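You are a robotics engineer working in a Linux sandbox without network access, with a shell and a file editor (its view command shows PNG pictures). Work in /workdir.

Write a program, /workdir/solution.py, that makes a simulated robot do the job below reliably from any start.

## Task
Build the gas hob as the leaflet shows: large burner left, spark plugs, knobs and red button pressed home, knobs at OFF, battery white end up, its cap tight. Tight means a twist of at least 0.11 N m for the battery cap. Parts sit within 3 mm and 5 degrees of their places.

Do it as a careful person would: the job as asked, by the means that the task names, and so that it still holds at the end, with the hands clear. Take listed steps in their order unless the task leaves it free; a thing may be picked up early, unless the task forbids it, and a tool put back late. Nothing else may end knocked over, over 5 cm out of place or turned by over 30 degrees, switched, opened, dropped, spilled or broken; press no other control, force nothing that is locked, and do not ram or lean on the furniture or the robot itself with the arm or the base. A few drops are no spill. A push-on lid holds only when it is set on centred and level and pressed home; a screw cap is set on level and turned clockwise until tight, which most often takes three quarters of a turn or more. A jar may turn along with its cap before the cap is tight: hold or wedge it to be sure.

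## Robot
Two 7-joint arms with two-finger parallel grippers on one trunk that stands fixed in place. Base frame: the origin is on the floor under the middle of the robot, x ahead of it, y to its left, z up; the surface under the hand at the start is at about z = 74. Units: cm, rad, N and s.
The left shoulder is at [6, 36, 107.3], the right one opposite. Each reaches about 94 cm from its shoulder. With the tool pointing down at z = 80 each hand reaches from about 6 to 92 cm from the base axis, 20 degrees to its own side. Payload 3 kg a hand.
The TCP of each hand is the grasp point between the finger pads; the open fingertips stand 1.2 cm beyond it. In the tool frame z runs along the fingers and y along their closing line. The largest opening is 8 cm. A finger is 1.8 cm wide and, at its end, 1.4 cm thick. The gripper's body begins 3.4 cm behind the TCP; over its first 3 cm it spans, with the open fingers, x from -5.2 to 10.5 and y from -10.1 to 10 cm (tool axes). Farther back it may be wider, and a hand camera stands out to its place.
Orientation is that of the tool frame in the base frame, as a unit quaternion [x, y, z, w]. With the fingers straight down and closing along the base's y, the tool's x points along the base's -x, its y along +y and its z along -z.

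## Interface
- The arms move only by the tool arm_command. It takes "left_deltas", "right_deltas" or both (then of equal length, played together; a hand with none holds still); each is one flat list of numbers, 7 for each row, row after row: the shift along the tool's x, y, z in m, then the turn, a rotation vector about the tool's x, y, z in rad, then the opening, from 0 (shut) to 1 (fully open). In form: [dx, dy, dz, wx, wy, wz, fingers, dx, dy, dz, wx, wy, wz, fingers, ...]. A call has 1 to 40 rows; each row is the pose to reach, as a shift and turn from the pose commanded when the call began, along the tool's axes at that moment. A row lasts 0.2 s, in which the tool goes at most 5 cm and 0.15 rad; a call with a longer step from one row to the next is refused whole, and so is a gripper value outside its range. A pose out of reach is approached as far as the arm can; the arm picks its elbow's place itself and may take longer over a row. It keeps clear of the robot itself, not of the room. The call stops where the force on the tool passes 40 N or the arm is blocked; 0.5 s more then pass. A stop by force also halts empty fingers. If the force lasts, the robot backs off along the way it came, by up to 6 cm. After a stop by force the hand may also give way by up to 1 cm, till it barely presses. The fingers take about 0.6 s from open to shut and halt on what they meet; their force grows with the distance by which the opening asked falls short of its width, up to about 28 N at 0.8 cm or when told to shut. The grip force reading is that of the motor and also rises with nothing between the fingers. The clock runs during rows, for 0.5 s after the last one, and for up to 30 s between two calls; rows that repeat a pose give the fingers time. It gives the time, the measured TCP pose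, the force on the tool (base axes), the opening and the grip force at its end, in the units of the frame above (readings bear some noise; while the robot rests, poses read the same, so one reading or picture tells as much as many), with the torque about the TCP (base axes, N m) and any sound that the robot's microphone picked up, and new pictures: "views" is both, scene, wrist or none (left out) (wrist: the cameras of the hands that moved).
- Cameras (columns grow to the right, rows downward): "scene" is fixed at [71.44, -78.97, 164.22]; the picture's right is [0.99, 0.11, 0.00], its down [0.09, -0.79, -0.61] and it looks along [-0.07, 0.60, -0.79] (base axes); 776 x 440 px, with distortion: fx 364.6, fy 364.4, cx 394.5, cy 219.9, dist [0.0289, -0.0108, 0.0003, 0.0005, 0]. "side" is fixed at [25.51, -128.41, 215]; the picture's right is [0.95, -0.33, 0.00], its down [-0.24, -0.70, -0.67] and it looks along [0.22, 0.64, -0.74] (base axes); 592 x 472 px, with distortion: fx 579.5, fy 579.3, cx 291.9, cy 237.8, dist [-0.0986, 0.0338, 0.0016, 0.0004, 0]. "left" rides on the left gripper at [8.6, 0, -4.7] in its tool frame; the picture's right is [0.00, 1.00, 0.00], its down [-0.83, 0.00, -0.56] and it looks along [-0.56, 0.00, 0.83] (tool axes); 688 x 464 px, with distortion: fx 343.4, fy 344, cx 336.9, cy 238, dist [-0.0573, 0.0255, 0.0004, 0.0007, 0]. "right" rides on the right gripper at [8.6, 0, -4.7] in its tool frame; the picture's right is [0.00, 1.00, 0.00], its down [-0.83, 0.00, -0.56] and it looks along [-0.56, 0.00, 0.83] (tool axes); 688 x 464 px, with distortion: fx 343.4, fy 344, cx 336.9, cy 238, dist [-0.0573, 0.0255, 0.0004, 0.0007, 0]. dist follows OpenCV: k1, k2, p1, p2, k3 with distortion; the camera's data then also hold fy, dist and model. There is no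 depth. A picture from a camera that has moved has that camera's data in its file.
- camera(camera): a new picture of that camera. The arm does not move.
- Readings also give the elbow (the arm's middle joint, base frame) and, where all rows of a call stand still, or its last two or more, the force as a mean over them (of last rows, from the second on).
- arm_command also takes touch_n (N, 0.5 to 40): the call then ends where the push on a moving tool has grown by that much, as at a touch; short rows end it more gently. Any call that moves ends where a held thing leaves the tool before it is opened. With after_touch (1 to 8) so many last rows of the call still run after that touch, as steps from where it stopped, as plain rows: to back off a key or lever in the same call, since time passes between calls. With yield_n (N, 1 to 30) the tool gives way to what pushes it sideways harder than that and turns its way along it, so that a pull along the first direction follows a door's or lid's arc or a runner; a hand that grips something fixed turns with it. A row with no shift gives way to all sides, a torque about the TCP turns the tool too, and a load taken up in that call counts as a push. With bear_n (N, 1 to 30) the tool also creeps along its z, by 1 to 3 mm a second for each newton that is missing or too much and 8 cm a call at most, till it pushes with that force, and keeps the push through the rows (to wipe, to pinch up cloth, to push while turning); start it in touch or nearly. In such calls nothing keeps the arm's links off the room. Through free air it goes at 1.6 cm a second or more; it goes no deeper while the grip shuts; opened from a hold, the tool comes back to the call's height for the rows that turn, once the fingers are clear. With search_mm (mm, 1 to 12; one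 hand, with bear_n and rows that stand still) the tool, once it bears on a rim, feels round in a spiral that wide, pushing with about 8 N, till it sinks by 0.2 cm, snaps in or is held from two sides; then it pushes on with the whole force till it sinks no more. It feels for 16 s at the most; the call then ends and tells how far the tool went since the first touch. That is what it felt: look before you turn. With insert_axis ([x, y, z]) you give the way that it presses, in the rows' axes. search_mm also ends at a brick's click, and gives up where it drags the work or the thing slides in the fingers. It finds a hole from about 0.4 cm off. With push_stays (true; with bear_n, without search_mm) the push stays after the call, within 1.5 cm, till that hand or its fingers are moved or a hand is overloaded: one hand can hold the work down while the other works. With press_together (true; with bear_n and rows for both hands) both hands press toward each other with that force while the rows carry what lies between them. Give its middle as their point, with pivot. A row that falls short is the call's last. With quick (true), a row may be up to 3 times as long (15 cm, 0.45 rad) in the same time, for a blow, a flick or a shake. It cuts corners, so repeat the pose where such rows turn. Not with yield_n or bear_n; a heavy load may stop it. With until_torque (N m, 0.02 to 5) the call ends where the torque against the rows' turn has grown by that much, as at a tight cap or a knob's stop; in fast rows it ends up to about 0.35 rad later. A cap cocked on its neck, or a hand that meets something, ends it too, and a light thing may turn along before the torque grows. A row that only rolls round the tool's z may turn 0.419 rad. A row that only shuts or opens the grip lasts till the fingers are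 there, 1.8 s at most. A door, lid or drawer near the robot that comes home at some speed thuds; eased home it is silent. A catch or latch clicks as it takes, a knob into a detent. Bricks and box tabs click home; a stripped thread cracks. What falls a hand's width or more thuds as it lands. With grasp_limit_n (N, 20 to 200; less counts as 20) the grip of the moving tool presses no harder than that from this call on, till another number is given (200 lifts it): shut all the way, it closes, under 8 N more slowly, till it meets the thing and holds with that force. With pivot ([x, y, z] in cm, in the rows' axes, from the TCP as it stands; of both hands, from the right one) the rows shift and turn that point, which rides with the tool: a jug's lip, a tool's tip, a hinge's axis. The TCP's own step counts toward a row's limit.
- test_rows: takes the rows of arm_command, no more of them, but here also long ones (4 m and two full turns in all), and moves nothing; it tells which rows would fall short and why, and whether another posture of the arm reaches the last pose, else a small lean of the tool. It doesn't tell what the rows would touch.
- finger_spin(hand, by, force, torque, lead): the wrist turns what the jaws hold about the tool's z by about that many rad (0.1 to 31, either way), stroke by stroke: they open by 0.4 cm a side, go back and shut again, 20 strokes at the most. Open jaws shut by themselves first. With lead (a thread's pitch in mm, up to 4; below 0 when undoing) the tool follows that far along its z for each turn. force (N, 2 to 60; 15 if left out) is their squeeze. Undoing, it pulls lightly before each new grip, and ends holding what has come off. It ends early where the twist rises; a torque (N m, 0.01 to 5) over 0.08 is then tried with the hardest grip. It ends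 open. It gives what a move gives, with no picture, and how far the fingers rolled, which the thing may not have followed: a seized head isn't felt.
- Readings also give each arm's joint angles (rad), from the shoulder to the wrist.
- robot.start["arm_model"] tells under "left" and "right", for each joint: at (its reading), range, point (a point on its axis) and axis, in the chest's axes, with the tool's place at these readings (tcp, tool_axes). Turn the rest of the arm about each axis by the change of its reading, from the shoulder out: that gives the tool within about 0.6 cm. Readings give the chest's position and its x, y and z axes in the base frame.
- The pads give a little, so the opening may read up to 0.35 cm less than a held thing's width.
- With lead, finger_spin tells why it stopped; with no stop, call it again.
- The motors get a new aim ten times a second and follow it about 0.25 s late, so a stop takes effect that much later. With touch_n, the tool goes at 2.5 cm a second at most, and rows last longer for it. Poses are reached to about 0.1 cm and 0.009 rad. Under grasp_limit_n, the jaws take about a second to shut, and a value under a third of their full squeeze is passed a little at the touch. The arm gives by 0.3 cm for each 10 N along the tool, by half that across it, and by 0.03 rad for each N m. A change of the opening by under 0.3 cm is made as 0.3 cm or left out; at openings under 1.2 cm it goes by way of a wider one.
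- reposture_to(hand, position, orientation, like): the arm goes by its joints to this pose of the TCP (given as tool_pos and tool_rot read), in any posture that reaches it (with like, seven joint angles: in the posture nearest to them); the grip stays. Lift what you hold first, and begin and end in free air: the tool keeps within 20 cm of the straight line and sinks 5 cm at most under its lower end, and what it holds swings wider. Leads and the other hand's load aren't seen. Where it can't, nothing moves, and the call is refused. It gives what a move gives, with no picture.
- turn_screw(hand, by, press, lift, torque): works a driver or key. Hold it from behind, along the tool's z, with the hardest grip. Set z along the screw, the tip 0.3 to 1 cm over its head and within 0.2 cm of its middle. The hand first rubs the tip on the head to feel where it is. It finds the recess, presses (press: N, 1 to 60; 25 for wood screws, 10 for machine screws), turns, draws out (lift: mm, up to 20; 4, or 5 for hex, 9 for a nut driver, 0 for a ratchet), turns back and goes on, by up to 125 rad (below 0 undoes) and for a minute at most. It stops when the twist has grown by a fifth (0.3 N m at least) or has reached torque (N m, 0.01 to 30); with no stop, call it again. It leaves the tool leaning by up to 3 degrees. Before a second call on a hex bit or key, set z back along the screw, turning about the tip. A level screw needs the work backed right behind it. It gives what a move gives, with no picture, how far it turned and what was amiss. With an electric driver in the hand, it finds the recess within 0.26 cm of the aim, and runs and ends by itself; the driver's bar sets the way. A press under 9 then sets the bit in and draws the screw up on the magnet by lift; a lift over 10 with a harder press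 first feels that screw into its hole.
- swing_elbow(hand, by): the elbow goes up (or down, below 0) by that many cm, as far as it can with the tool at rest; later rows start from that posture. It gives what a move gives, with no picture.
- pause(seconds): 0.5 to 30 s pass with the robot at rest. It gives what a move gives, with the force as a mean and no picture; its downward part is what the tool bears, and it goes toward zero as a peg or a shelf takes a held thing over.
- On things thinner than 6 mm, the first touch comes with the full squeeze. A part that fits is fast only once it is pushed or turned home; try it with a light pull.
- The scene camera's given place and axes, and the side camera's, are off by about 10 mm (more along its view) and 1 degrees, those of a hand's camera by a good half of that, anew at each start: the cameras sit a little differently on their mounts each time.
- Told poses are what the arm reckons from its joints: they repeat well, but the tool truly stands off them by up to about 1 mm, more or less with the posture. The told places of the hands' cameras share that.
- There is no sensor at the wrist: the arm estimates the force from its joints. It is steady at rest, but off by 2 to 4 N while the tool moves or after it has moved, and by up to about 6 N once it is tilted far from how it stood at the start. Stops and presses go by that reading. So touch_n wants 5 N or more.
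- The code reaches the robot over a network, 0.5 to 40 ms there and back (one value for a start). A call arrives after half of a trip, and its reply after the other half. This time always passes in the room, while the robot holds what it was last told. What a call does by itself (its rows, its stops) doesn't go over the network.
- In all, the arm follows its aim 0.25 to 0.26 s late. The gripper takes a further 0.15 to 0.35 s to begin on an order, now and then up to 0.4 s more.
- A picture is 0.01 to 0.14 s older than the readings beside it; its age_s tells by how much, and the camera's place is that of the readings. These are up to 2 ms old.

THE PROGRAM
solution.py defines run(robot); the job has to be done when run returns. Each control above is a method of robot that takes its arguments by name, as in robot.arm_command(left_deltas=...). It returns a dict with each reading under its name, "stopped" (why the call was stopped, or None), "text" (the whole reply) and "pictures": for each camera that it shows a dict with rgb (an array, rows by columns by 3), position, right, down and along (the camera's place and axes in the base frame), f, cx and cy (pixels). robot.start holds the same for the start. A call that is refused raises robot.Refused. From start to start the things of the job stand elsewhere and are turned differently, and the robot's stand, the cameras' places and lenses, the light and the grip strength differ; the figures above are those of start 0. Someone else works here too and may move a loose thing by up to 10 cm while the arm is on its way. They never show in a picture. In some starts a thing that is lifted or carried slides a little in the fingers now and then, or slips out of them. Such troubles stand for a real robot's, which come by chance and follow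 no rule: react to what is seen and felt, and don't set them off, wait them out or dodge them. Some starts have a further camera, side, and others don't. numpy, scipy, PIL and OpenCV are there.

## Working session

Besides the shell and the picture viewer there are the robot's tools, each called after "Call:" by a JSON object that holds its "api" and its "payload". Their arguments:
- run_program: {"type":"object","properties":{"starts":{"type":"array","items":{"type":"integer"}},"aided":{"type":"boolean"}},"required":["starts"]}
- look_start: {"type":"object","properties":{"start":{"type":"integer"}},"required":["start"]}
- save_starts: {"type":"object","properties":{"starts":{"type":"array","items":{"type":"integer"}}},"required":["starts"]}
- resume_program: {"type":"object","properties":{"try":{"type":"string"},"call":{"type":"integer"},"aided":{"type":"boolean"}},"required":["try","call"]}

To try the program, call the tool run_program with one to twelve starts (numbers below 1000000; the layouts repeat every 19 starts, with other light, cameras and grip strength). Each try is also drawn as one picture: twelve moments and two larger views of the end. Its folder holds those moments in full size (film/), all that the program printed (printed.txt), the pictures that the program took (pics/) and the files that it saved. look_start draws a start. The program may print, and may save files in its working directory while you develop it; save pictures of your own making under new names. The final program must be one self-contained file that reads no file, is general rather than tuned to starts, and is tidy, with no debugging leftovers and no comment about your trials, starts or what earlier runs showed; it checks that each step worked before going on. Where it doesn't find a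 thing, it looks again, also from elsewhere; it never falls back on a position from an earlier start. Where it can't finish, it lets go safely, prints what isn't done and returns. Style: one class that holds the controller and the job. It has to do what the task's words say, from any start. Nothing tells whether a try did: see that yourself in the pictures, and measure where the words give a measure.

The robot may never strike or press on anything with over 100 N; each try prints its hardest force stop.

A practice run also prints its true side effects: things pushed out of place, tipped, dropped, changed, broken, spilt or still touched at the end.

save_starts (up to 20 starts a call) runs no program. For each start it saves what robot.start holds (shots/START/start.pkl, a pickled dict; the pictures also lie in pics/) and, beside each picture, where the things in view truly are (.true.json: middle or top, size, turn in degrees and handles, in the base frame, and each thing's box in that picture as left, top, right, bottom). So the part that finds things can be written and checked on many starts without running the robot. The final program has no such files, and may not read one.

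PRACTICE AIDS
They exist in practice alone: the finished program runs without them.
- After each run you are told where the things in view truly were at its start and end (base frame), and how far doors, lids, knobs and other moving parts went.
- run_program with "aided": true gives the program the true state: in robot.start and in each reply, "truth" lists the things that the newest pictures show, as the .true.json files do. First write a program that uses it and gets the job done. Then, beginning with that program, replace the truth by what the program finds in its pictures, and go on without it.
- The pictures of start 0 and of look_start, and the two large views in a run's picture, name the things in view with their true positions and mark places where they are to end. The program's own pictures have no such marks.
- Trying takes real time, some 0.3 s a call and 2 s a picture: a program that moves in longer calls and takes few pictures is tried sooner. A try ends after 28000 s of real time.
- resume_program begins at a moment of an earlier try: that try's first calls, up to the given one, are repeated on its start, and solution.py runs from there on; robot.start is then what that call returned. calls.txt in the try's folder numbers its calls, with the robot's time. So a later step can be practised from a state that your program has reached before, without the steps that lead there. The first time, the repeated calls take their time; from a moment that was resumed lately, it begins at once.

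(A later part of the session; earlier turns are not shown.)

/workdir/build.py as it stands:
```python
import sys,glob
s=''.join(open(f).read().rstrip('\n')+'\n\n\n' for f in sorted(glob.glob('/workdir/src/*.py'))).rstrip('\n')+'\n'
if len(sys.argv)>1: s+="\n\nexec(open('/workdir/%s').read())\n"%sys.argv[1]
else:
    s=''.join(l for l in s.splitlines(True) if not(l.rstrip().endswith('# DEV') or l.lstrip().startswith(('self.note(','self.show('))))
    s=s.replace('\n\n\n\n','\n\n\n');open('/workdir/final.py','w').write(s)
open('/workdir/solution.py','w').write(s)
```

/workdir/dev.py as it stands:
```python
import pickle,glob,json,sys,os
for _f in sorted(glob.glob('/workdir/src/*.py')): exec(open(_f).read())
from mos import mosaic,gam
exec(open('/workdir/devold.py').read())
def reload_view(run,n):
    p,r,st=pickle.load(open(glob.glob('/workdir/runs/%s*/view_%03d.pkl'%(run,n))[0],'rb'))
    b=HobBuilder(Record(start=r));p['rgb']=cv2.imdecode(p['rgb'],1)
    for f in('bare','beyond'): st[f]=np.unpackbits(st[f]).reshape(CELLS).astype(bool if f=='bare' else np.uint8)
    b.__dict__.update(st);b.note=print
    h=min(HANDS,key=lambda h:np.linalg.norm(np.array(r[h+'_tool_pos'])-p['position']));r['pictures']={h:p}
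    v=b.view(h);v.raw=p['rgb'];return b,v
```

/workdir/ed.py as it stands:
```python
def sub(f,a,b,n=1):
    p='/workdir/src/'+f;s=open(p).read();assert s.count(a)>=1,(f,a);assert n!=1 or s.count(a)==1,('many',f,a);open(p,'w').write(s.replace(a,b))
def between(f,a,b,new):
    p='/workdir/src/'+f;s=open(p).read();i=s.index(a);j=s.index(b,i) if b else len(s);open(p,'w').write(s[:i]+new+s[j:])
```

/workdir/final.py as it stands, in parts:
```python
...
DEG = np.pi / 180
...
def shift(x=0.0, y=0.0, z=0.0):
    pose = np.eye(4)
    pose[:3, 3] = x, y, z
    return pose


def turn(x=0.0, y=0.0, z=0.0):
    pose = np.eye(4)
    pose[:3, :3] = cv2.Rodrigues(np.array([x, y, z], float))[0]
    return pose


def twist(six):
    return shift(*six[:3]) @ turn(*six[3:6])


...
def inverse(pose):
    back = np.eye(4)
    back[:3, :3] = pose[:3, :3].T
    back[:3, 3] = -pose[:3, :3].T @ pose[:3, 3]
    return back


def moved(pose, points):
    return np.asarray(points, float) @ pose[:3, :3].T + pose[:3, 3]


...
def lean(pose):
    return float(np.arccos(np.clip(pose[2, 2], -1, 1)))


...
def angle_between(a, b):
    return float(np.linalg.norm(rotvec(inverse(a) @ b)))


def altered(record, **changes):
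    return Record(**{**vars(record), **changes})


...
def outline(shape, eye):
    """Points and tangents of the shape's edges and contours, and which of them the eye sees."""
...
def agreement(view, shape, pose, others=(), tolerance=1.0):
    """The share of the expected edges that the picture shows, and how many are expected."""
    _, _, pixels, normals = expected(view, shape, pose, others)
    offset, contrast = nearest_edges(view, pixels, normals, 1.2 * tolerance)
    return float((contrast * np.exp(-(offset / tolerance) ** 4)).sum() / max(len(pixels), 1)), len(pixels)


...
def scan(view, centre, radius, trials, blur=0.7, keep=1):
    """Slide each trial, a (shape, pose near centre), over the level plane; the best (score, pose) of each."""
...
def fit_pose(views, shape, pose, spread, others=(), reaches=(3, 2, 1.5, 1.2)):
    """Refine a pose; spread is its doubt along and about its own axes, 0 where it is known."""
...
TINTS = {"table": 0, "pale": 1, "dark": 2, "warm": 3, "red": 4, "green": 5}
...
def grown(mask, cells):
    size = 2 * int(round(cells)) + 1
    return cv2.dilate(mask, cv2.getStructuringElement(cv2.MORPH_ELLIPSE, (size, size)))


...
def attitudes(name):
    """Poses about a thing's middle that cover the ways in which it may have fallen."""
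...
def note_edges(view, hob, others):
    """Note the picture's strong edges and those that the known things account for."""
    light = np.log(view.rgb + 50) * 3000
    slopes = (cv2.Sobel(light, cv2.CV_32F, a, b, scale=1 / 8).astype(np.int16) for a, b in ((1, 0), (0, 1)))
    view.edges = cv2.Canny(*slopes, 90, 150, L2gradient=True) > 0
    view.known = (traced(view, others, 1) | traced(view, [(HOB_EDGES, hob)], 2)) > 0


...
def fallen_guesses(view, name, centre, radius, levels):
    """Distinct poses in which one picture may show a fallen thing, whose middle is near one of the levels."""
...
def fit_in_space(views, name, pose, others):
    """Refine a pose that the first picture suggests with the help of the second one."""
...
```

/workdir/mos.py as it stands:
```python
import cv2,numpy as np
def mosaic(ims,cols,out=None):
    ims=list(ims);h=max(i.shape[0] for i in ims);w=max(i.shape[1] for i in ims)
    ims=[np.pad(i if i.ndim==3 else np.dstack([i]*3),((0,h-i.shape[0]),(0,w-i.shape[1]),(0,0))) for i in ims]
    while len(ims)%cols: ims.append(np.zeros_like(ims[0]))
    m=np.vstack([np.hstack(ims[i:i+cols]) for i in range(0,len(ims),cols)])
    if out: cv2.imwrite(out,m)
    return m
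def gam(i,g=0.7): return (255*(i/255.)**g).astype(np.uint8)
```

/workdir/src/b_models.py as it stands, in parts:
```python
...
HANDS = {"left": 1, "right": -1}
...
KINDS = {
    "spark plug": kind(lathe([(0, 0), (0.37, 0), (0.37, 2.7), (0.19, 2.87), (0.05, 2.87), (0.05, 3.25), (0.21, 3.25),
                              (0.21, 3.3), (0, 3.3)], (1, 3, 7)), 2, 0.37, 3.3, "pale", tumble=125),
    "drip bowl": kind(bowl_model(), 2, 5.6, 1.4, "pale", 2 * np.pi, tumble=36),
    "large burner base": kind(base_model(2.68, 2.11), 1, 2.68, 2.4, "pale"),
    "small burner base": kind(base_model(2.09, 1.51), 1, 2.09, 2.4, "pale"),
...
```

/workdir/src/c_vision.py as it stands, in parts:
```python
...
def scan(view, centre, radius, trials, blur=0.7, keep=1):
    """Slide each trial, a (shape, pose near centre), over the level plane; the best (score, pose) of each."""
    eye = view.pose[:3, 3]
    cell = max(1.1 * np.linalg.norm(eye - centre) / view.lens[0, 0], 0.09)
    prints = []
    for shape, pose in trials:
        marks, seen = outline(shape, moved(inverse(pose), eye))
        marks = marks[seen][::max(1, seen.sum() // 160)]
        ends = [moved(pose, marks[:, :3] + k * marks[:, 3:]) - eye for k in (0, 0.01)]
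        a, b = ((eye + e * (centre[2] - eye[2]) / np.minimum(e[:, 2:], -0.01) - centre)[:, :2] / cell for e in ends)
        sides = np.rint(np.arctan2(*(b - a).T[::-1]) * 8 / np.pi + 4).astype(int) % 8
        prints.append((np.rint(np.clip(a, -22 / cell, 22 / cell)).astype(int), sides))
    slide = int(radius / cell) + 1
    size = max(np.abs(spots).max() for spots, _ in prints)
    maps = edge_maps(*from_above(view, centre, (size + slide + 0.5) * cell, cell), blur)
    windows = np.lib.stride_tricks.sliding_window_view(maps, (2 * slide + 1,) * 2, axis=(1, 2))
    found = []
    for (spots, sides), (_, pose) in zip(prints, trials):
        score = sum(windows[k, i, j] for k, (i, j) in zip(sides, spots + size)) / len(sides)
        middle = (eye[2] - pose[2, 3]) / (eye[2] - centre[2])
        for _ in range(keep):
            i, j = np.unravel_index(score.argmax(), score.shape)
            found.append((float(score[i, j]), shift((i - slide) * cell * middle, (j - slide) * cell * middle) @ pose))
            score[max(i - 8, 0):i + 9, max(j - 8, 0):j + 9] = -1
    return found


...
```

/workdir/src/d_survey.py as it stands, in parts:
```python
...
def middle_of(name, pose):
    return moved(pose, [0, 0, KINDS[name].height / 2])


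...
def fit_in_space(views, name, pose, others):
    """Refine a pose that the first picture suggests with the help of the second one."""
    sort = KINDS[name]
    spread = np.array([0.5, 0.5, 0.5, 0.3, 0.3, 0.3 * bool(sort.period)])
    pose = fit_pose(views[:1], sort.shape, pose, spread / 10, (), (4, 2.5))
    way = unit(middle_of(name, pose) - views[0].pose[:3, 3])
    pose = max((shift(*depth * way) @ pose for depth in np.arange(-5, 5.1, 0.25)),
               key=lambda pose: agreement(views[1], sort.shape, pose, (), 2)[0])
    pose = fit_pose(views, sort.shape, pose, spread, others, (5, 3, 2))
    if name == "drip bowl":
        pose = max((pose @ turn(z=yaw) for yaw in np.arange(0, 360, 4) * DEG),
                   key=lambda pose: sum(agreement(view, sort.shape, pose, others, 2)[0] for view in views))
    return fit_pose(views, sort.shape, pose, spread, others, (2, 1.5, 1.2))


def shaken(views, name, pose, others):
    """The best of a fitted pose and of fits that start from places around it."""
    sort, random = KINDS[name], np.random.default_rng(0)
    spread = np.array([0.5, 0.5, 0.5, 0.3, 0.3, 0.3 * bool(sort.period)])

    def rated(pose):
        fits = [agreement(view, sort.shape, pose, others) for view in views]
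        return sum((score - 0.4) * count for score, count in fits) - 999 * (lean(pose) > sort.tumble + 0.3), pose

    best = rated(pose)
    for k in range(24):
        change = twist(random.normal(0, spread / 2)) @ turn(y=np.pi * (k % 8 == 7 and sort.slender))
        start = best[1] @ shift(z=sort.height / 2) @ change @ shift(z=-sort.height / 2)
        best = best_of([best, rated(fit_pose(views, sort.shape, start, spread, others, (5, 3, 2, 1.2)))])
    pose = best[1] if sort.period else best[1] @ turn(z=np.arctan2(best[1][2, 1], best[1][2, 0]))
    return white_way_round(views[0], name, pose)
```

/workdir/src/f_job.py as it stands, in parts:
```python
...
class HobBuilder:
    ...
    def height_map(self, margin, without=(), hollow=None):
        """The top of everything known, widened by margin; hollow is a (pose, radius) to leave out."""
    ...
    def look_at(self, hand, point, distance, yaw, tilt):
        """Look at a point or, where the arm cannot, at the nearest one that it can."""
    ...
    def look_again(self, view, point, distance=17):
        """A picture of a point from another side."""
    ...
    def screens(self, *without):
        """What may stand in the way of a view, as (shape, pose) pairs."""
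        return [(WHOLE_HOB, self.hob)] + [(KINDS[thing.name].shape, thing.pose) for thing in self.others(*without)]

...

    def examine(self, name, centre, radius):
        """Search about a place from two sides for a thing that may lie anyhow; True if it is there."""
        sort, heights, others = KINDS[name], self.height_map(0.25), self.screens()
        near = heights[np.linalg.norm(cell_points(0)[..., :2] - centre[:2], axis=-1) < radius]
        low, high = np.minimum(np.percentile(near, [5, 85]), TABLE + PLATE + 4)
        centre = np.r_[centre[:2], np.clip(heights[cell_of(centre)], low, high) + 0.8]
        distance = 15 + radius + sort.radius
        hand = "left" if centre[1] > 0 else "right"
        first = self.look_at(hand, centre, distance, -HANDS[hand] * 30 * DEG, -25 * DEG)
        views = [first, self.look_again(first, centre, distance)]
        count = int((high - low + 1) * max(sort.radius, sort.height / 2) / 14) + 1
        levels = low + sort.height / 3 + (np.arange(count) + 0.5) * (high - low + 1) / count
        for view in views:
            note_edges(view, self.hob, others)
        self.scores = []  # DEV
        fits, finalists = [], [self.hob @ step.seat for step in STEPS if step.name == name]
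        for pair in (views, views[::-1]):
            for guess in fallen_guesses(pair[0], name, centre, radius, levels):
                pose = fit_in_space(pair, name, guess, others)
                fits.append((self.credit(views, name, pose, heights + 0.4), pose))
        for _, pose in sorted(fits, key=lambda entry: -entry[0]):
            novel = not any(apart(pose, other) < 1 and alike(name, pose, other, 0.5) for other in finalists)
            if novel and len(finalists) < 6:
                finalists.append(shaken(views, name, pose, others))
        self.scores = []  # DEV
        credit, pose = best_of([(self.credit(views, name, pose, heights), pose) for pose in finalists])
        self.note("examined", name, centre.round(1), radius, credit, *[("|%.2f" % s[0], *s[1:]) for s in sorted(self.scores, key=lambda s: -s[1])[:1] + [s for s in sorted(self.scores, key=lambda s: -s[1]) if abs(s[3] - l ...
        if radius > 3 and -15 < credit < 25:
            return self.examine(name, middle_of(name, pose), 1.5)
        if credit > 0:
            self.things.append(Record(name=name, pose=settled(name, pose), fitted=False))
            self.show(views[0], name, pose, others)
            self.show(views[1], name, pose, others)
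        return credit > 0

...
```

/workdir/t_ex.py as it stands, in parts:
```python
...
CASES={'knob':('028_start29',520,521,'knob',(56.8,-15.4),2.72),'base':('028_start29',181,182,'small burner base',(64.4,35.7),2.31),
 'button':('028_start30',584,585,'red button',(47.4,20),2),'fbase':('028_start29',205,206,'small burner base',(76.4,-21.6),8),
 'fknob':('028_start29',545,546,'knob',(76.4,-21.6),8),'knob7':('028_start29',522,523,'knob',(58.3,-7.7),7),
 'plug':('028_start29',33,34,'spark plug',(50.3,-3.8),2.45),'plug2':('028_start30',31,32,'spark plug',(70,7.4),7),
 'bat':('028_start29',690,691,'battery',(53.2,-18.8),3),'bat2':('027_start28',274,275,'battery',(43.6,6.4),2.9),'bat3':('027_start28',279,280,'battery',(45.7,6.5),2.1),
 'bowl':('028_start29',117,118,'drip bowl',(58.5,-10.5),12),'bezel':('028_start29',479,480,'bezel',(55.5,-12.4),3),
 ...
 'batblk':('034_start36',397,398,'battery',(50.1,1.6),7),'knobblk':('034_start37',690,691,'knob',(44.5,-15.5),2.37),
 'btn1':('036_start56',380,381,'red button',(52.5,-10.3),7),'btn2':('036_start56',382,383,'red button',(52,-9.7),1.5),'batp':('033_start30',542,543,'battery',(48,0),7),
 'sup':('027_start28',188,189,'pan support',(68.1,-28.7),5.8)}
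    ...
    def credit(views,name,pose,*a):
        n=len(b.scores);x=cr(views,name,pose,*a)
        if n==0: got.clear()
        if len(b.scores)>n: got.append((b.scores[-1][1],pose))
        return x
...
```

View /workdir/v/a.png

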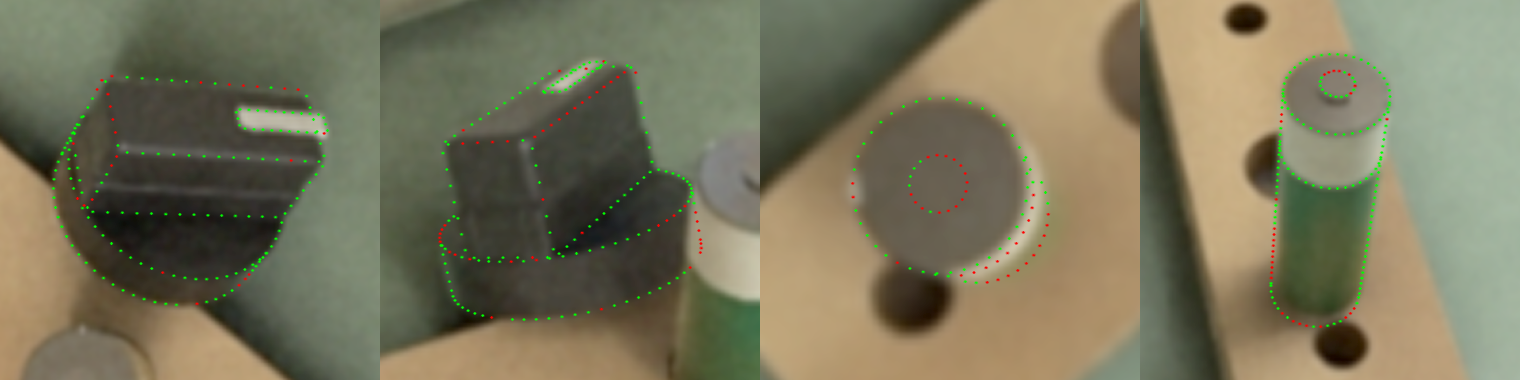

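```bash
cd /workdir && python3 - <<'E'
import sys; sys.path.insert(0,'/workdir')
from ed import *
sub('d_survey.py','''    if name == "drip bowl":
        pose = max((pose @ turn(z=yaw) for yaw in np.arange(0, 360, 4) * DEG),
                   key=lambda pose: sum(agreement(view, sort.shape, pose, others, 2)[0] for view in views))
    return''','''    if sort.period > np.pi:
        pose = max((pose @ turn(z=yaw) for yaw in np.arange(0, 360, 180 if name == "knob" else 4) * DEG),
                   key=lambda pose: sum(agreement(view, sort.shape, pose, others, 2)[0] for view in views))
    return''')
sub('d_survey.py','''        change = twist(random.normal(0, spread / 2)) @ turn(y=np.pi * (k % 8 == 7 and sort.slender))
''','''        change = twist(random.normal(0, spread / 2)) @ turn(y=np.pi * (k % 8 == 7), z=np.pi * (k % 8 == 3))
        if k % 4 == 3:
            change = twist(random.normal(0, spread / 8)) @ turn(y=np.pi * (k % 8 == 7), z=np.pi * (k % 8 == 3))
''')
between('d_survey.py','''        change = twist(random.normal(0, spread / 2)) @ turn(y=np.pi * (k % 8 == 7), z''','''        start = best[1] @ shift(z=sort.height / 2)''','''        reversal = turn(y=np.pi * (k % 8 == 7), z=np.pi * (k % 8 == 3))
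        change = twist(random.normal(0, spread / (8 if k % 4 == 3 else 2))) @ reversal
''')
sub('d_survey.py','''from places around it."""''','''from places around it, some the other way about."""''')
sub('f_job.py','def examine(self, name, centre, radius):','def examine(self, name, centre, radius, hints=()):')
sub('f_job.py','''        first = self.look_at(hand, centre, distance, -HANDS[hand] * 30 * DEG, -25 * DEG)
        views = [first, self.look_again(first, centre, distance)]
''','''        views = [self.look_at(hand, centre, distance, -HANDS[hand] * 30 * DEG, (-10 if sort.slender else -25) * DEG)]
        views.append(self.look_again(views[0], centre, distance))
''')
sub('f_job.py','''        for pair in (views, views[::-1]):
            for guess in fallen_guesses''','''        finalists += [shaken(views, name, pose, others) for pose in hints]
        for pair in (views, views[::-1]):
            for guess in fallen_guesses''')
sub('f_job.py','if novel and len(finalists) < 6:','if novel and len(finalists) < 7:')
sub('f_job.py','return self.examine(name, middle_of(name, pose), 1.5)','return self.examine(name, middle_of(name, pose), 1.5, [pose])')
s=open('t_ex.py').read().replace("'batp':('033_start30',542,543,'battery',(48,0),7)","'batp':('033_start30',545,546,'battery',(51.4,2.7),7)");open('t_ex.py','w').write(s)
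E
(python3 t_ex.py batblk knobblk btn1 btn2 batp knob base button fbase fknob knob7 > o1.txt; cp v/a.png v/b.png) & python3 t_ex.py plug plug2 bat bat2 bat3 bowl bezel bcap bcap2 button2 sup > o2.txt; wait; cat o1.txt o2.txt | cut -c1-190
```

```text
batblk 1.8561549995518973 |0.55 2 48.7  4.7 78.  2 47 11 129 |0.40 -88 48.7  4.9 78.2 173 16 127 126 batblk 2.3155122001284596 |0.55 2 48.7  4.7 78.  3 47 10 129 |0.15 -91 56.8 -5.1 78.9 0 -
knobblk -101.80686469286192 |0.49 -102  44.  -15.2  75.1 142 8 586 174 |0.44 -117  42.4 -15.9  75.7 89 -3 323 155 False 36s
btn1 15.086454365155909 |0.81 15 52.  -9.7 82.9 25 34 0 142 |0.65 -15 52.  -9.7 81.1 163 -2 0 59 btn1 15.429397194746791 |0.81 15 52.  -9.7 82.9 25 34 0 142 |0.22 -171  52.5 -10.3  82.6 0 -2
btn2 23.44833688078574 |0.85 23 51.9 -9.7 82.9 25 44 2 158 |0.54 -46 52.  -9.8 82.7 88 5 48 117 True 20s
batp -63.87598350905883 |0.55 -64 51.2  4.9 75.7 115 24 282 167 |0.45 -113 51.4  5.5 76.9 162 6 235 134 False 36s
knob 51.6585493212573 |0.80 52  56.4 -15.4  75.2 1 95 98 259 |0.47 -115  55.9 -15.7  76.3 99 2 343 177 True 37s
base 70.56891422465624 |0.82 71 64.4 35.5 75.7 155 130 162 340 |0.46 -184 64.7 35.9 75.1 172 18 213 348 True 31s
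button 33.02479737020977 |0.82 33 47.5 20.  74.6 179 55 19 137 |0.56 -32 47.5 20.1 74.7 134 24 63 149 True 17s
fbase -41.870593276386124 |0.67 -42  76.8 -19.   83.4 115 5 167 176 |0.62 -67  75.9 -15.6  83.9 114 -3 192 184 False 38s
fknob -27.32515483076758 |0.67 -27  77.  -21.9  82.8 115 9 128 120 |0.64 -41  77.7 -22.4  81.8 118 0 132 134 False 65s
knob7 58.13854279825948 |0.81 58  56.4 -15.4  75.1 1 98 87 233 |0.44 -100  57.3 -14.9  75.3 145 -1 469 134 True 44s
plug 20.726159827341217 |0.78 21 50.4 -3.8 74.4 87 36 0 95 |0.46 -18 51.  -1.1 75.8 72 1 0 22 True 27s
plug2 3.7421160699292173 |0.82 4 63.4  6.6 81.8 2 15 0 41 |0.75 -1 64.2  7.6 80.6 110 11 4 37 plug2 4.7766787992641255 |0.82 5 63.4  6.6 81.8 2 16 0 42 |0.74 -2 64.3  7.6 80.6 111 10 4 37 Tr
bat 28.90288586121305 |0.85 29  53.1 -18.8  74.6 88 77 247 155 |0.21 -101  51.7 -15.9  75.2 103 -3 121 79 True 32s
bat2 45.913506942145894 |0.78 46 45.5  7.1 76.6 1 73 37 167 |0.46 -114 45.4  7.5 77.  8 10 130 168 True 36s
bat3 42.11531225982772 |0.69 42 45.5  7.  76.5 1 70 43 169 |0.37 -63 47.3  7.  74.5 90 1 137 68 True 36s
bowl 121.57557354715391 |0.81 122  65.5 -16.8  82.  13 168 6 467 |0.14 -614  72.2 -18.6  80.9 0 -126 223 409 True 215s
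bezel 106.36449634947523 |0.92 106  55.4 -12.4  75.3 27 139 15 278 |0.50 -98  55.4 -12.4  75.4 1 18 121 239 True 28s
bcap 26.333876355983385 |0.78 26  54.  -41.6  75.1 176 73 156 189 |0.56 -55  54.3 -41.8  75.2 145 33 285 184 True 16s
bcap2 19.028722715401095 |0.86 19  70.7 -39.6  75.4 90 66 384 149 |0.61 -20  70.7 -40.4  75.4 90 42 361 164 True 21s
button2 10.154355686433206 |0.82 10 56.5  0.7 75.  90 25 11 62 |0.55 -25 56.8  0.8 74.9 127 11 10 95 button2 10.66452745678325 |0.83 11 56.5  0.7 75.  90 25 11 62 |0.54 -26 56.8  0.8 75.  12
sup 307.85988976426916 |0.82 308  68.1 -28.6  76.7 0 387 8 880 |0.11 -558 69.4 -4.  82.9 0 -83 218 377 True 64s
```

```bash
cd /workdir && cat > t_ex4.py <<'E'
src=open('t_ex.py').read();exec(src[:src.index('I=[]')])
k='knobblk';run,n1,n2,name,c,r=CASES[k];b,v2=reload_view(run,n2);v1=reload_view(run,n1)[1];views=[v1,v2];oth=b.screens();sort=KINDS[name]
for v in views: note_edges(v,b.hob,oth)
b.scores=[];hm=b.height_map(.25);best=[]
for way in range(0,360,30):
    for spin in range(0,360,20):
        p=shift(44.3,-15.5,75.8)@turn(z=way*DEG)@turn(y=35*DEG)@turn(z=(spin-way)*DEG)@shift(z=-sort.height/2)
        best.append((sum(agreement(v,sort.shape,p,(),4)[0] for v in views),p))
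best.sort(key=lambda e:-e[0])
T=max((fit_pose(views,sort.shape,p,(.5,.5,.5,.3,.3,.3),oth,(8,5,3,2,1.2)) for _,p in best[:10]),key=lambda p:b.credit(views,name,p,hm+.4))
for pair in (views,views[::-1]):
    G=fallen_guesses(pair[0],name,np.r_[c,76],r,[76.0])
    for g in G[:20]:
        e=min(angle_between(g,T),angle_between(g@turn(z=np.pi),T))/DEG
        p=fit_in_space(pair,name,g,oth);e2=angle_between(p,T)/DEG
        print(round(lean(g)/DEG),round(e),round(e2),round(max(b.credit(views,name,p,hm+.4),-999)),end=' | ')
    print(len(G))
E
python3 t_ex4.py
```

```text
180 146 174 -999 | 147 118 115 -999 | 180 151 163 -127 | 180 147 139 -999 | 180 148 139 -999 | 180 152 143 -999 | 147 127 133 -999 | 33 45 39 -86 | 147 129 138 -999 | 164 157 153 -999 | 164 138 132 -999 | 147 136 145 -88 | 164 137 139 -999 | 164 158 163 -999 | 131 127 142 -999 | 164 133 125 -999 | 98 79 137 -147 | 115 109 125 -999 | 115 101 137 -999 | 115 97 96 -268 | 48
49 44 139 -999 | 131 165 177 -999 | 49 75 102 -999 | 147 116 179 -999 | 147 115 114 -156 | 49 19 19 -999 | 147 124 153 -164 | 49 59 58 -999 | 49 17 177 -999 | 147 119 164 -158 | 82 73 132 -999 | 82 92 169 -162 | 147 129 131 -999 | 147 128 133 -160 | 131 166 174 -137 | 33 68 67 -235 | 49 80 105 -362 | 131 161 158 -999 | 49 33 152 -363 | 49 54 129 -999 | 48
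```

```bash
cd /workdir && cat >> t_ex4.py <<'E'
print()
A=attitudes(name);A=A+[a@turn(z=np.pi) for a in A];R=[]
for v in views:
    scale = v.lens[0, 0] / np.linalg.norm(np.r_[c,76] - v.pose[:3, 3])
    tinted = grown((v.tints == TINTS[sort.tint]).astype(np.uint8), 0.4 * scale)
    u = altered(v, clear=v.clear * tinted * ~v.known)
    t=time.time();R.append(scan(u,np.r_[c,76],r,[(sort.shape,shift(*c,76)@a) for a in A],1.0));print(len(A),time.time()-t)
s=np.array([[x[0] for x in r_] for r_ in R]);E=np.array([angle_between(a,T)/DEG for a in A]);Ln=np.array([lean(a)/DEG for a in A])
N=np.array([[outline(sort.shape,moved(inverse(x[1]),v.pose[:3,3]))[1].sum() for x in r_] for r_,v in zip(R,views)])
for nm,S in (('v1',s[0]),('v2',s[1]),('sum',s.sum(0)),('v1 n',s[0]*N[0]**.5),('v2 n',s[1]*N[1]**.5),('sumn',(s*N**.5).sum(0))):
    o=np.argsort(-S);print(nm,[(round(Ln[i]),round(E[i])) for i in o[:8]],'rank of true',np.nonzero(E[o]<17)[0][:3])
E
python3 t_ex4.py | tail -8
```

```text
3476 3.378389835357666
3476 3.455662965774536
v1 [(180, 179), (147, 118), (180, 146), (147, 160), (180, 151), (180, 175), (180, 176), (180, 162)] rank of true [ 23  61 171]
v2 [(115, 154), (131, 165), (147, 120), (49, 140), (115, 152), (82, 97), (147, 115), (131, 179)] rank of true [230 295 385]
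sum [(180, 176), (180, 179), (180, 151), (180, 146), (180, 171), (180, 149), (180, 175), (180, 147)] rank of true [ 27  90 135]
v1 n [(33, 45), (33, 13), (33, 135), (16, 21), (33, 29), (49, 33), (49, 48), (33, 8)] rank of true [ 1  7 12]
v2 n [(115, 154), (49, 86), (115, 157), (115, 152), (82, 97), (49, 59), (49, 158), (49, 171)] rank of true [22 24 66]
sumn [(33, 45), (33, 13), (33, 29), (49, 33), (33, 13), (16, 21), (49, 86), (33, 135)] rank of true [1 4 8]
```

```bash
cd /workdir && python3 - <<'E'
import sys; sys.path.insert(0,'/workdir')
from ed import *
sub('c_vision.py','''        prints.append((np.rint(np.clip(a, -22 / cell, 22 / cell)).astype(int), sides))
''','''        prints.append((np.rint(np.clip(a, -22 / cell, 22 / cell)).astype(int), sides, seen.sum() ** 0.5))
''')
sub('c_vision.py','for spots, _ in prints)','for spots, _, _ in prints)')
sub('c_vision.py','for (spots, sides), (_, pose) in zip(prints, trials):','for (spots, sides, weight), (_, pose) in zip(prints, trials):')
sub('c_vision.py','''            found.append((float(score[i, j]), shift((i - slide) * cell * middle, (j - slide) * cell * middle) @ pose))
''','''            found.append((weight * score[i, j], shift(*(np.array([i, j]) - slide) * cell * middle) @ pose))
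''')
E
(python3 t_ex.py batblk knobblk btn1 btn2 batp knob base button fbase fknob knob7 > o1.txt; cp v/a.png v/b.png) & python3 t_ex.py plug plug2 bat bat2 bat3 bezel bcap bcap2 button2 sup > o2.txt; wait; cat o1.txt o2.txt | awk '{print $1,substr($2,1,6),$3,$5,$6,$7,$8,$(NF-1),$NF}'
```

```text
batblk -90.82 |0.15 56.8 -5.1 78.9 0 False 49s
knobblk -86.40 |0.56 44.2 -15.6 75.8 35 False 54s
btn1 14.292 |0.81 52. -9.7 82.9 25 True 49s
btn2 23.448 |0.85 51.9 -9.7 82.9 25 True 20s
batp -63.87 |0.55 51.2 4.9 75.7 115 False 32s
knob 51.484 |0.79 56.4 -15.4 75.2 1 True 37s
base 70.568 |0.82 64.4 35.5 75.7 155 True 27s
button 33.024 |0.82 47.5 20. 74.6 179 True 22s
fbase -41.87 |0.67 76.8 -19. 83.4 115 False 44s
fknob -41.40 |0.64 77.7 -22.4 81.8 118 False 69s
knob7 58.571 |0.81 56.4 -15.4 75.1 1 True 52s
plug 20.726 |0.78 50.4 -3.8 74.4 87 True 29s
plug2 3.7421 |0.82 63.4 6.6 81.8 2 True 59s
bat 28.902 |0.85 53.1 -18.8 74.6 88 True 34s
bat2 45.700 |0.78 45.5 7.1 76.6 1 True 31s
bat3 42.115 |0.69 45.5 7. 76.5 1 True 35s
bezel 106.36 |0.92 55.4 -12.4 75.3 27 True 34s
bcap 26.333 |0.78 54. -41.6 75.1 176 True 19s
bcap2 19.028 |0.86 70.7 -39.6 75.4 90 True 19s
button2 10.154 |0.82 56.5 0.7 75. 90 True 41s
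sup 307.85 |0.82 68.1 -28.6 76.7 0 True 76s
```

```bash
cd /workdir && python3 - <<'E'
import sys; sys.path.insert(0,'/workdir')
from ed import *
sub('d_survey.py','''np.arange(0, 360, 180 if name == "knob" else 4) * DEG),''','''np.arange(0, 2 * np.pi, 0.4 / sort.radius)),''')
E
python3 t_ex.py knobblk knob fknob > o1.txt & python3 t_ex.py knob7 batblk > o2.txt; wait; cat o1.txt o2.txt | grep -v agree| awk '{print $1,substr($2,1,6),$3,$5,$6,$7,$8,$(NF-1),$NF}'; cat o1.txt | cut -c1-200 | head -3
```

```text
knobblk 16.333 |0.75 44.3 -15.6 75.9 34 True 91s
knob 52.002 |0.79 56.4 -15.4 75.2 1 True 104s
fknob -36.73 |0.67 76.6 -21.5 83.7 115 False 91s
knob7 58.278 |0.81 56.4 -15.4 75.1 0 True 105s
batblk -90.82 |0.15 56.8 -5.1 78.9 0 False 45s
knobblk 16.333428137490902 |0.75 16  44.3 -15.6  75.9 34 90 292 271 |0.41 -127  42.3 -16.3  75.5 121 8 233 170 True 91s
   agree [array([  0.83, 183.  ]), array([  0.67, 191.  ])] like [np.float64(0.83), np.float64(0.67)] [array([  41,  110, 3012,   80,    0,    0]), array([ 117,   79, 2559,    3,    0,    0])]
knob 52.0029771053846 |0.79 52  56.4 -15.4  75.2 1 95 95 259 |0.53 -75  56.1 -15.8  75.9 97 17 358 169 True 104s
```

```bash
cd /workdir && python3 build.py devhook.py && python3 lint.py | head -3
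```

```text
unused globals {'run', '_'}
Setback dups set() undefined set() unused set()
HobBuilder dups set() undefined set() unused {'__init__', 'build'}
```

Call:
{"api": "run_program", "payload": {"starts": [41,42,43,44,45,46]}}

```text
start 41: the program ran to its end; ended at 863 s after 387 calls; force stops 1, the hardest at 40 N; side effects: none; picture: runs/037_start41/film.png
truly, at the start (base frame, cm): gas hob middle [72.1, -15.4, 78.2], turned -81.0 degrees; drip bowl middle [53.3, 17.9, 74.7], turned 174.0 degrees; large burner base middle [79.1, -59.3, 75.2], turned -159.0 degrees; large flame ring middle [64.7, 34.4, 74.5], turned 91.0 degrees; large burner cap middle [59.2, -55.7, 74.6], turned -104.0 degrees; pan support middle [74.2, 19.0, 76.7], turned -99.0 degrees; knob bezel middle [51.0, 5.3, 74.4], turned -171.0 degrees; drip bowl middle [54.3, -43.2, 74.7], turned 3.0 degrees; small burner base middle [80.8, 35.6, 75.2], turned 50.0 degrees; small flame ring middle [88.0, -57.5, 74.5], turned 92.0 degrees; small burner cap middle [55.3, 32.7, 74.6], turned 50.0 degrees; pan support middle [73.3, -44.7, 76.7], turned -94.0 degrees; knob bezel middle [51.3, -68.5, 74.4], turned -150.0 degrees; igniter battery middle [50.7, -15.6, 76.5], turned -177.0 degrees; spark plug middle [54.2, -3.7, 76.1], turned -96.0 degrees; hob knob middle [46.0, -6.5, 75.2], turned -10.0 degrees
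truly, at the end (base frame, cm): gas hob middle [72.1, -15.4, 78.2], turned -81.0 degrees; drip bowl middle [75.0, -23.9, 80.9], turned -81.0 degrees; large burner base middle [72.3, -6.4, 81.6], turned -109.0 degrees; large flame ring middle [72.4, -6.5, 82.9], turned 51.0 degrees; large burner cap middle [72.4, -6.4, 83.5], turned -66.0 degrees; pan support middle [75.1, -23.8, 82.9], turned -171.0 degrees; knob bezel middle [62.1, -8.0, 80.6], turned -163.0 degrees; drip bowl middle [72.4, -6.5, 80.9], turned -81.0 degrees; small burner base middle [75.0, -23.9, 81.6], turned 3.0 degrees; small flame ring middle [75.0, -23.9, 82.9], turned 100.0 degrees; small burner cap middle [75.0, -23.9, 83.5], turned 137.0 degrees; pan support middle [72.3, -6.5, 82.9], turned -81.0 degrees; knob bezel middle [64.8, -25.5, 80.6], turned -111.0 degrees; igniter battery middle [63.4, -16.8, 78.9], turned 162.0 degrees; spark plug middle [78.7, -23.3, 81.9], turned -112.0 degrees; hob knob middle [62.1, -8.1, 82.3], turned -81.0 degrees
Setback: the large flame ring slipped out of the fingers

start 42: the program ran to its end; ended at 1179 s after 350 calls; force stops 0; side effects: hob knob l is still touched; picture: runs/037_start42/film.png
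truly, at the start (base frame, cm): gas hob middle [57.1, -9.5, 78.2], turned -88.0 degrees; drip bowl middle [44.9, 20.2, 74.7], turned -18.0 degrees; large burner base middle [59.1, -59.4, 75.2], turned -25.0 degrees; large flame ring middle [71.5, 42.6, 74.5], turned -78.0 degrees; large burner cap middle [48.5, -63.7, 74.6], turned -33.0 degrees; pan support middle [63.2, 19.7, 76.7], turned -77.0 degrees; knob bezel middle [38.3, 39.3, 74.4], turned 172.0 degrees; drip bowl middle [47.8, -44.6, 74.7], turned -1.0 degrees; small burner base middle [50.5, 38.8, 75.2], turned -126.0 degrees; small flame ring middle [67.6, -59.0, 74.5], turned 133.0 degrees; small burner cap middle [62.7, 35.9, 74.6], turned 86.0 degrees; pan support middle [66.4, -40.9, 76.7], turned 171.0 degrees; knob bezel middle [46.3, -33.9, 74.4], turned -25.0 degrees; igniter battery middle [35.6, -17.3, 76.5], turned 113.0 degrees; spark plug middle [40.9, -6.7, 76.1], turned -88.0 degrees; hob knob middle [40.9, 6.5, 75.2], turned -6.0 degrees
truly, at the end (base frame, cm): gas hob middle [57.1, -9.5, 78.2], turned -88.0 degrees; drip bowl middle [58.3, -0.6, 80.9], turned -88.0 degrees; large burner base middle [58.4, -0.6, 81.6], turned 38.0 degrees; large flame ring middle [58.3, -0.6, 82.9], turned -106.0 degrees; large burner cap middle [58.4, -0.5, 83.5], turned 29.0 degrees; pan support middle [58.4, -0.6, 82.9], turned -88.0 degrees; knob bezel middle [48.6, -18.6, 80.6], turned 5.0 degrees; drip bowl middle [59.1, -18.1, 80.9], turned -88.0 degrees; small burner base middle [59.0, -18.2, 81.6], turned -175.0 degrees; small flame ring middle [58.9, -18.1, 82.9], turned 165.0 degrees; small burner cap middle [58.9, -18.1, 83.5], turned 73.0 degrees; pan support middle [59.0, -18.2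, 82.9], turned -178.0 degrees; knob bezel middle [48.0, -0.9, 80.6], turned -39.0 degrees; igniter battery middle [35.6, -17.3, 76.5], turned 113.0 degrees; spark plug middle [62.0, -0.5, 81.9], turned -89.0 degrees; hob knob middle [49.0, 19.9, 76.1], turned -52.0 degrees
Setback: the small burner base was missed
Setback: the knob was not found
Setback: the left arm does not reach its aim
Setback: the left arm does not reach its aim
Setback: the left arm does not reach its aim
GAVE UP at 15
Setback: the left arm does not reach its aim
Setback: the left arm does not reach its aim

start 43: the program ran to its end; ended at 987 s after 395 calls; force stops 0; side effects: none; picture: runs/037_start43/film.png
truly, at the start (base frame, cm): gas hob middle [59.1, -8.9, 78.2], turned -91.0 degrees; drip bowl middle [44.4, 19.8, 74.7], turned 115.0 degrees; large burner base middle [61.6, -54.2, 75.2], turned -92.0 degrees; large flame ring middle [66.6, 44.8, 74.5], turned 147.0 degrees; large burner cap middle [49.8, -51.1, 74.6], turned -156.0 degrees; pan support middle [68.2, 23.1, 76.7], turned 31.0 degrees; knob bezel middle [39.8, 7.6, 74.4], turned -78.0 degrees; drip bowl middle [45.6, -36.7, 74.7], turned -3.0 degrees; small burner base middle [54.4, 34.5, 75.2], turned -79.0 degrees; small flame ring middle [72.3, -54.8, 74.5], turned 137.0 degrees; small burner cap middle [41.4, 35.1, 74.6], turned -93.0 degrees; pan support middle [65.1, -39.1, 76.7], turned -133.0 degrees; knob bezel middle [39.9, -26.4, 74.4], turned -88.0 degrees; igniter battery middle [40.8, -17.1, 76.5], turned 80.0 degrees; spark plug middle [35.8, -2.2, 76.1], turned -85.0 degrees; hob knob middle [42.6, 1.2, 75.2], turned -137.0 degrees
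truly, at the end (base frame, cm): gas hob middle [59.1, -8.9, 78.2], turned -91.0 degrees; drip bowl middle [60.6, -17.7, 80.9], turned -91.0 degrees; large burner base middle [60.9, -0.1, 81.6], turned -33.0 degrees; large flame ring middle [60.9, 0.0, 82.9], turned 97.0 degrees; large burner cap middle [61.0, -0.1, 83.5], turned -117.0 degrees; pan support middle [60.9, -0.2, 82.9], turned -1.0 degrees; knob bezel middle [50.5, 0.0, 80.6], turned -48.0 degrees; drip bowl middle [60.8, -0.1, 80.9], turned -91.0 degrees; small burner base middle [60.5, -17.8, 81.6], turned -130.0 degrees; small flame ring middle [60.4, -17.8, 82.9], turned 168.0 degrees; small burner cap middle [60.5, -17.8, 83.5], turned -147.0 degrees; pan support middle [60.6, -17.8, 82.9], turned -91.0 degrees; knob bezel middle [50.2, -17.5, 80.6], turned -89.0 degrees; igniter battery middle [50.3, -8.8, 78.9], turned 49.0 degrees; spark plug middle [64.3, -17.8, 81.9], turned -121.0 degrees; hob knob middle [50.2, -17.6, 82.3], turned -90.0 degrees
Setback: the small burner cap slipped out of the fingers

start 44: the program ran to its end; ended at 1131 s after 405 calls; force stops 1, the hardest at 40 N; side effects: none; picture: runs/037_start44/film.png
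truly, at the start (base frame, cm): gas hob middle [71.4, 5.1, 78.2], turned -88.0 degrees; drip bowl middle [56.4, 36.1, 74.7], turned -160.0 degrees; large burner base middle [57.2, -50.4, 75.2], turned 5.0 degrees; large flame ring middle [70.0, 59.9, 74.5], turned -68.0 degrees; large burner cap middle [63.1, -37.0, 74.6], turned -7.0 degrees; pan support middle [72.1, 34.6, 76.7], turned -91.0 degrees; knob bezel middle [50.7, 11.0, 74.4], turned 132.0 degrees; drip bowl middle [57.4, -22.0, 74.7], turned 5.0 degrees; small burner base middle [83.4, 34.0, 75.2], turned -22.0 degrees; small flame ring middle [70.2, -47.7, 74.5], turned 52.0 degrees; small burner cap middle [58.4, 49.1, 74.6], turned -106.0 degrees; pan support middle [79.9, -31.9, 76.7], turned -96.0 degrees; knob bezel middle [77.9, -17.4, 74.4], turned -159.0 degrees; igniter battery middle [56.1, 10.4, 76.5], turned 23.0 degrees; spark plug middle [52.2, 1.4, 76.1], turned -86.0 degrees; hob knob middle [51.5, 21.8, 75.2], turned -131.0 degrees
truly, at the end (base frame, cm): gas hob middle [71.4, 5.1, 78.2], turned -88.0 degrees; drip bowl middle [72.7, 13.9, 80.9], turned -88.0 degrees; large burner base middle [72.7, 13.9, 81.6], turned 63.0 degrees; large flame ring middle [72.7, 13.9, 82.9], turned -100.0 degrees; large burner cap middle [72.7, 13.9, 83.5], turned 39.0 degrees; pan support middle [72.6, 13.9, 82.9], turned -88.0 degrees; knob bezel middle [62.3, 13.5, 80.6], turned 149.0 degrees; drip bowl middle [73.2, -3.7, 80.9], turned -89.0 degrees; small burner base middle [73.2, -3.7, 81.6], turned -20.0 degrees; small flame ring middle [73.3, -3.7, 82.9], turned 99.0 degrees; small burner cap middle [73.3, -3.6, 83.5], turned -149.0 degrees; pan support middle [73.2, -3.7, 82.9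], turned -88.0 degrees; knob bezel middle [62.8, -4.0, 80.6], turned 128.0 degrees; igniter battery middle [62.6, 4.8, 78.9], turned -29.0 degrees; spark plug middle [76.4, 14.0, 81.9], turned -58.0 degrees; hob knob middle [62.3, 13.6, 82.3], turned -87.0 degrees
Setback: the large burner base slipped out of the fingers
Setback: the battery slipped out of the fingers

start 45: the program ran to its end; ended at 725 s after 307 calls; force stops 2, the hardest at 40 N; side effects: none; picture: runs/037_start45/film.png
truly, at the start (base frame, cm): gas hob middle [67.7, 5.4, 78.2], turned -95.0 degrees; drip bowl middle [43.0, 32.9, 74.7], turned -121.0 degrees; large burner base middle [82.9, -27.5, 75.2], turned 125.0 degrees; large flame ring middle [62.9, 55.6, 74.5], turned -41.0 degrees; large burner cap middle [57.3, -44.1, 74.6], turned 32.0 degrees; pan support middle [69.7, 33.5, 76.7], turned -95.0 degrees; knob bezel middle [54.6, 53.4, 74.4], turned 51.0 degrees; drip bowl middle [51.7, -23.7, 74.7], turned -18.0 degrees; small burner base middle [85.4, 44.1, 75.2], turned -100.0 degrees; small flame ring middle [78.7, -17.6, 74.5], turned -177.0 degrees; small burner cap middle [57.1, 45.2, 74.6], turned -174.0 degrees; pan support middle [67.5, -24.0, 76.7], turned -87.0 degrees; knob bezel middle [42.5, -11.1, 74.4], turned -4.0 degrees; igniter battery middle [51.3, 5.4, 76.5], turned 15.0 degrees; spark plug middle [45.6, 4.7, 76.1], turned -88.0 degrees; hob knob middle [46.7, 20.5, 75.2], turned 65.0 degrees
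truly, at the end (base frame, cm): gas hob middle [67.7, 5.4, 78.2], turned -95.0 degrees; drip bowl middle [70.0, 14.1, 80.9], turned -95.0 degrees; large burner base middle [70.0, 14.1, 81.6], turned 166.0 degrees; large flame ring middle [70.1, 14.1, 82.9], turned -75.0 degrees; large burner cap middle [70.1, 14.1, 83.5], turned 88.0 degrees; pan support middle [70.0, 14.1, 82.9], turned -95.0 degrees; knob bezel middle [58.1, -2.6, 80.6], turned 16.0 degrees; drip bowl middle [68.6, -3.4, 80.9], turned -95.0 degrees; small burner base middle [68.6, -3.5, 81.6], turned -135.0 degrees; small flame ring middle [68.6, -3.5, 82.9], turned 118.0 degrees; small burner cap middle [68.5, -3.5, 83.5], turned 136.0 degrees; pan support middle [68.6, -3.4, 82.9], turned -95.0 degrees; knob bezel middle [59.7, 14.9, 80.6], turned 21.0 degrees; igniter battery middle [58.9, 6.1, 78.9], turned 90.0 degrees; spark plug middle [73.7, 13.8, 81.9], turned -65.0 degrees; hob knob middle [59.7, 15.0, 82.3], turned -95.0 degrees
Setback: the left arm was stopped on its way: stopped in row 14 (left hand): the force on the tool passed its limit at 40 N (the readings are from after the stop); the commanded pose is now the measured one
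Setback: the right arm does not reach its aim
Setback: the right arm does not reach its aim
Setback: the right arm does not reach its aim
Setback: the right arm does not reach its aim
GAVE UP at 17

start 46: the program ran to its end; ended at 391 s after 145 calls; force stops 2, the hardest at 40 N; side effects: none; picture: runs/037_start46/film.png
truly, at the start (base frame, cm): gas hob middle [69.0, -8.9, 78.2], turned -91.0 degrees; drip bowl middle [52.8, 21.0, 74.7], turned -95.0 degrees; large burner base middle [41.4, -55.2, 75.2], turned -29.0 degrees; large flame ring middle [61.1, 42.7, 74.5], turned 128.0 degrees; large burner cap middle [49.7, -58.0, 74.6], turned -3.0 degrees; pan support middle [77.5, 21.3, 76.7], turned -79.0 degrees; knob bezel middle [38.5, 16.9, 74.4], turned -32.0 degrees; drip bowl middle [49.2, -38.2, 74.7], turned -14.0 degrees; small burner base middle [45.8, 35.1, 75.2], turned -94.0 degrees; small flame ring middle [72.5, -54.6, 74.5], turned 155.0 degrees; small burner cap middle [54.2, 31.5, 74.6], turned -163.0 degrees; pan support middle [69.8, -40.9, 76.7], turned -157.0 degrees; knob bezel middle [42.9, -17.3, 74.4], turned 6.0 degrees; igniter battery middle [50.3, 6.3, 76.5], turned -97.0 degrees; spark plug middle [50.9, -3.4, 76.1], turned -83.0 degrees; hob knob middle [41.6, -2.2, 75.2], turned 86.0 degrees
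truly, at the end (base frame, cm): gas hob middle [69.0, -8.9, 78.2], turned -91.0 degrees; drip bowl middle [70.9, -0.2, 80.9], turned -91.0 degrees; large burner base middle [70.9, -0.1, 81.6], turned 30.0 degrees; large flame ring middle [61.1, 42.7, 74.5], turned 128.0 degrees; large burner cap middle [49.7, -58.0, 74.6], turned -3.0 degrees; pan support middle [77.5, 21.3, 76.7], turned -79.0 degrees; knob bezel middle [38.5, 16.9, 74.4], turned -32.0 degrees; drip bowl middle [70.4, -17.8, 80.9], turned -91.0 degrees; small burner base middle [52.1, 18.0, 75.2], turned -80.0 degrees; small flame ring middle [72.5, -54.6, 74.5], turned 155.0 degrees; small burner cap middle [54.2, 31.5, 74.6], turned -163.0 degrees; pan support middle [69.8, -40.9, 76.7], turned -157.0 degrees; knob bezel middle [42.9, -17.3, 74.4], turned 6.0 degrees; igniter battery middle [50.3, 6.3, 76.5], turned -97.0 degrees; spark plug middle [74.1, -17.9, 81.9], turned -107.0 degrees; hob knob middle [41.6, -2.2, 75.2], turned 86.0 degrees
Setback: the hand met something at the drip bowl
Setback: the small burner base could not be lined up
Setback: the right arm does not reach its aim
Setback: the right arm does not reach its aim
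Setback: the right arm does not reach its aim
GAVE UP at 5
Setback: the right arm was stopped on its way: stopped in row 4 (right hand): the force on the tool passed its limit at 40 N (the readings are from after the stop); the commanded pose is now the measured one
```

```bash
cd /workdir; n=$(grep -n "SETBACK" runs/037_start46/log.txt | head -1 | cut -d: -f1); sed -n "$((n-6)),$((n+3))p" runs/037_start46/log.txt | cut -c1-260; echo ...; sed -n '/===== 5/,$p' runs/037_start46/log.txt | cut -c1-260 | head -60
```

```text
#67 ===== 3 drip bowl wall 268
#67 plan drip bowl right 0.63 [ 49. -38.  76.  45.   0.   0.] [ 71. -18.  82. -31.   0.   0.]
#69 close look 0.95 [ 0.03 -0.04  0.  ] 0.08
   #72 arm_command {'touch_n': 10} stopped in row 4 (right hand): the force on the tool changed by as much as was asked; the commanded pose now lies on the row's line, as far along as the tool got
   #73 arm_command {'touch_n': 10} stopped in row 3 (right hand): the force on the tool changed by as much as was asked; the commanded pose now lies on the row's line, as far along as the tool got
   #74 arm_command {'touch_n': 10} stopped in row 3 (right hand): the force on the tool changed by as much as was asked; the commanded pose now lies on the row's line, as far along as the tool got
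#74 SETBACK the hand met something at the drip bowl
#76 follow 0.79 [-0.11 -0.06 -0.02] -0.01
#77 stock bezel 0.92
#77 stock large burner base 0.92
...
#107 ===== 5 small burner base wall 669
#107 plan small burner base left 2.96 [ 46.  35.  76. -45.  20.   0.] [ 70. -18.  83. -46.  20.   0.]
#109 close look 0.91 [-0.01 -0.    0.  ] 0.0
#113 gripped 4.09 [-0.02  0.01 -0.01] [-0.3, -1.6, -0.5]
#116 held 0.0 0.94 [-0.02  0.09 -0.07] [-0.1  0.1  0.3]
#116 hob 0.93 [ 0.   -0.04  0.  ] 0.01
#117 held 0.0 0.94 [ 0.02  0.04 -0.02] [-0.  -0.  -0.1]
#117 hob 0.89 [ 0.03 -0.    0.  ] -0.0
#118 held 0.0 0.95 [-0.01 -0.01 -0.02] [ 0.  -0.1 -0.1]
#118 hob 0.9 [-0.06 -0.02 -0.  ] 0.04
#119 held 0.0 0.94 [ 0.03 -0.    0.  ] [-0.   0.   0.1]
#119 hob 0.94 [0.01 0.   0.  ] -0.0
#120 held 0.0 0.91 [-0.03 -0.01  0.03] [-0.  -0.1  0.2]
#120 hob 0.96 [ 0.01 -0.03  0.01] -0.01
#120 SETBACK the small burner base could not be lined up
#122 lowered [ 0.06 -0.02  0.02] [0.5, -1.7, 3.2]
#123 opened [ 0.06 -0.01  0.02] [0.6, -2.4, 0.1]
#124 close look 0.91 [ 0.07 -0.04  0.  ] 0.0
#126 follow 0.84 [-0.03  0.01  0.05] -0.09
#126 plan small burner base right 0.93 [52. 18. 76. 74.  1. -0.] [ 71. -18.  82.  14.   0.   0.]
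#128 close look 0.8 [-0.09 -0.1   0.  ] 0.0
#129 SETBACK the right arm does not reach its aim
   #130 arm_command {} stopped in row 2 (left hand): the force on the tool passed its limit at 40 N (the readings are from after the stop); the commanded pose is now the measured one
#132 follow 0.82 [-0.1  -0.08 -0.02] -0.14
#132 plan small burner base right 1.44 [ 52.  18.  76. -31.  -0.   1.] [ 71. -18.  82.  14.   0.   0.]
#134 close look 0.9 [0.   0.02 0.  ] 0.0
#135 SETBACK the right arm does not reach its aim
#138 follow 0.82 [-0.1  -0.14 -0.03] -0.14
#138 plan small burner base right 1.52 [52. 18. 76. 14.  0.  0.] [ 71. -18.  82.  14.   0.   0.]
#140 elbow right -13.67 [28.29, -31.49, 130.69]
#141 close look 0.87 [0.02 0.03 0.  ] 0.0
#142 SETBACK the right arm does not reach its aim
#142 GAVE UP 5
   #143 arm_command {} stopped in row 4 (right hand): the force on the tool passed its limit at 40 N (the readings are from after the stop); the commanded pose is now the measured one
#143 SETBACK the right arm was stopped on its way: stopped in row 4 (right hand): the force on the tool passed its limit at 40 N (the readings are from after the stop); the commanded pose is now the measured one
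```

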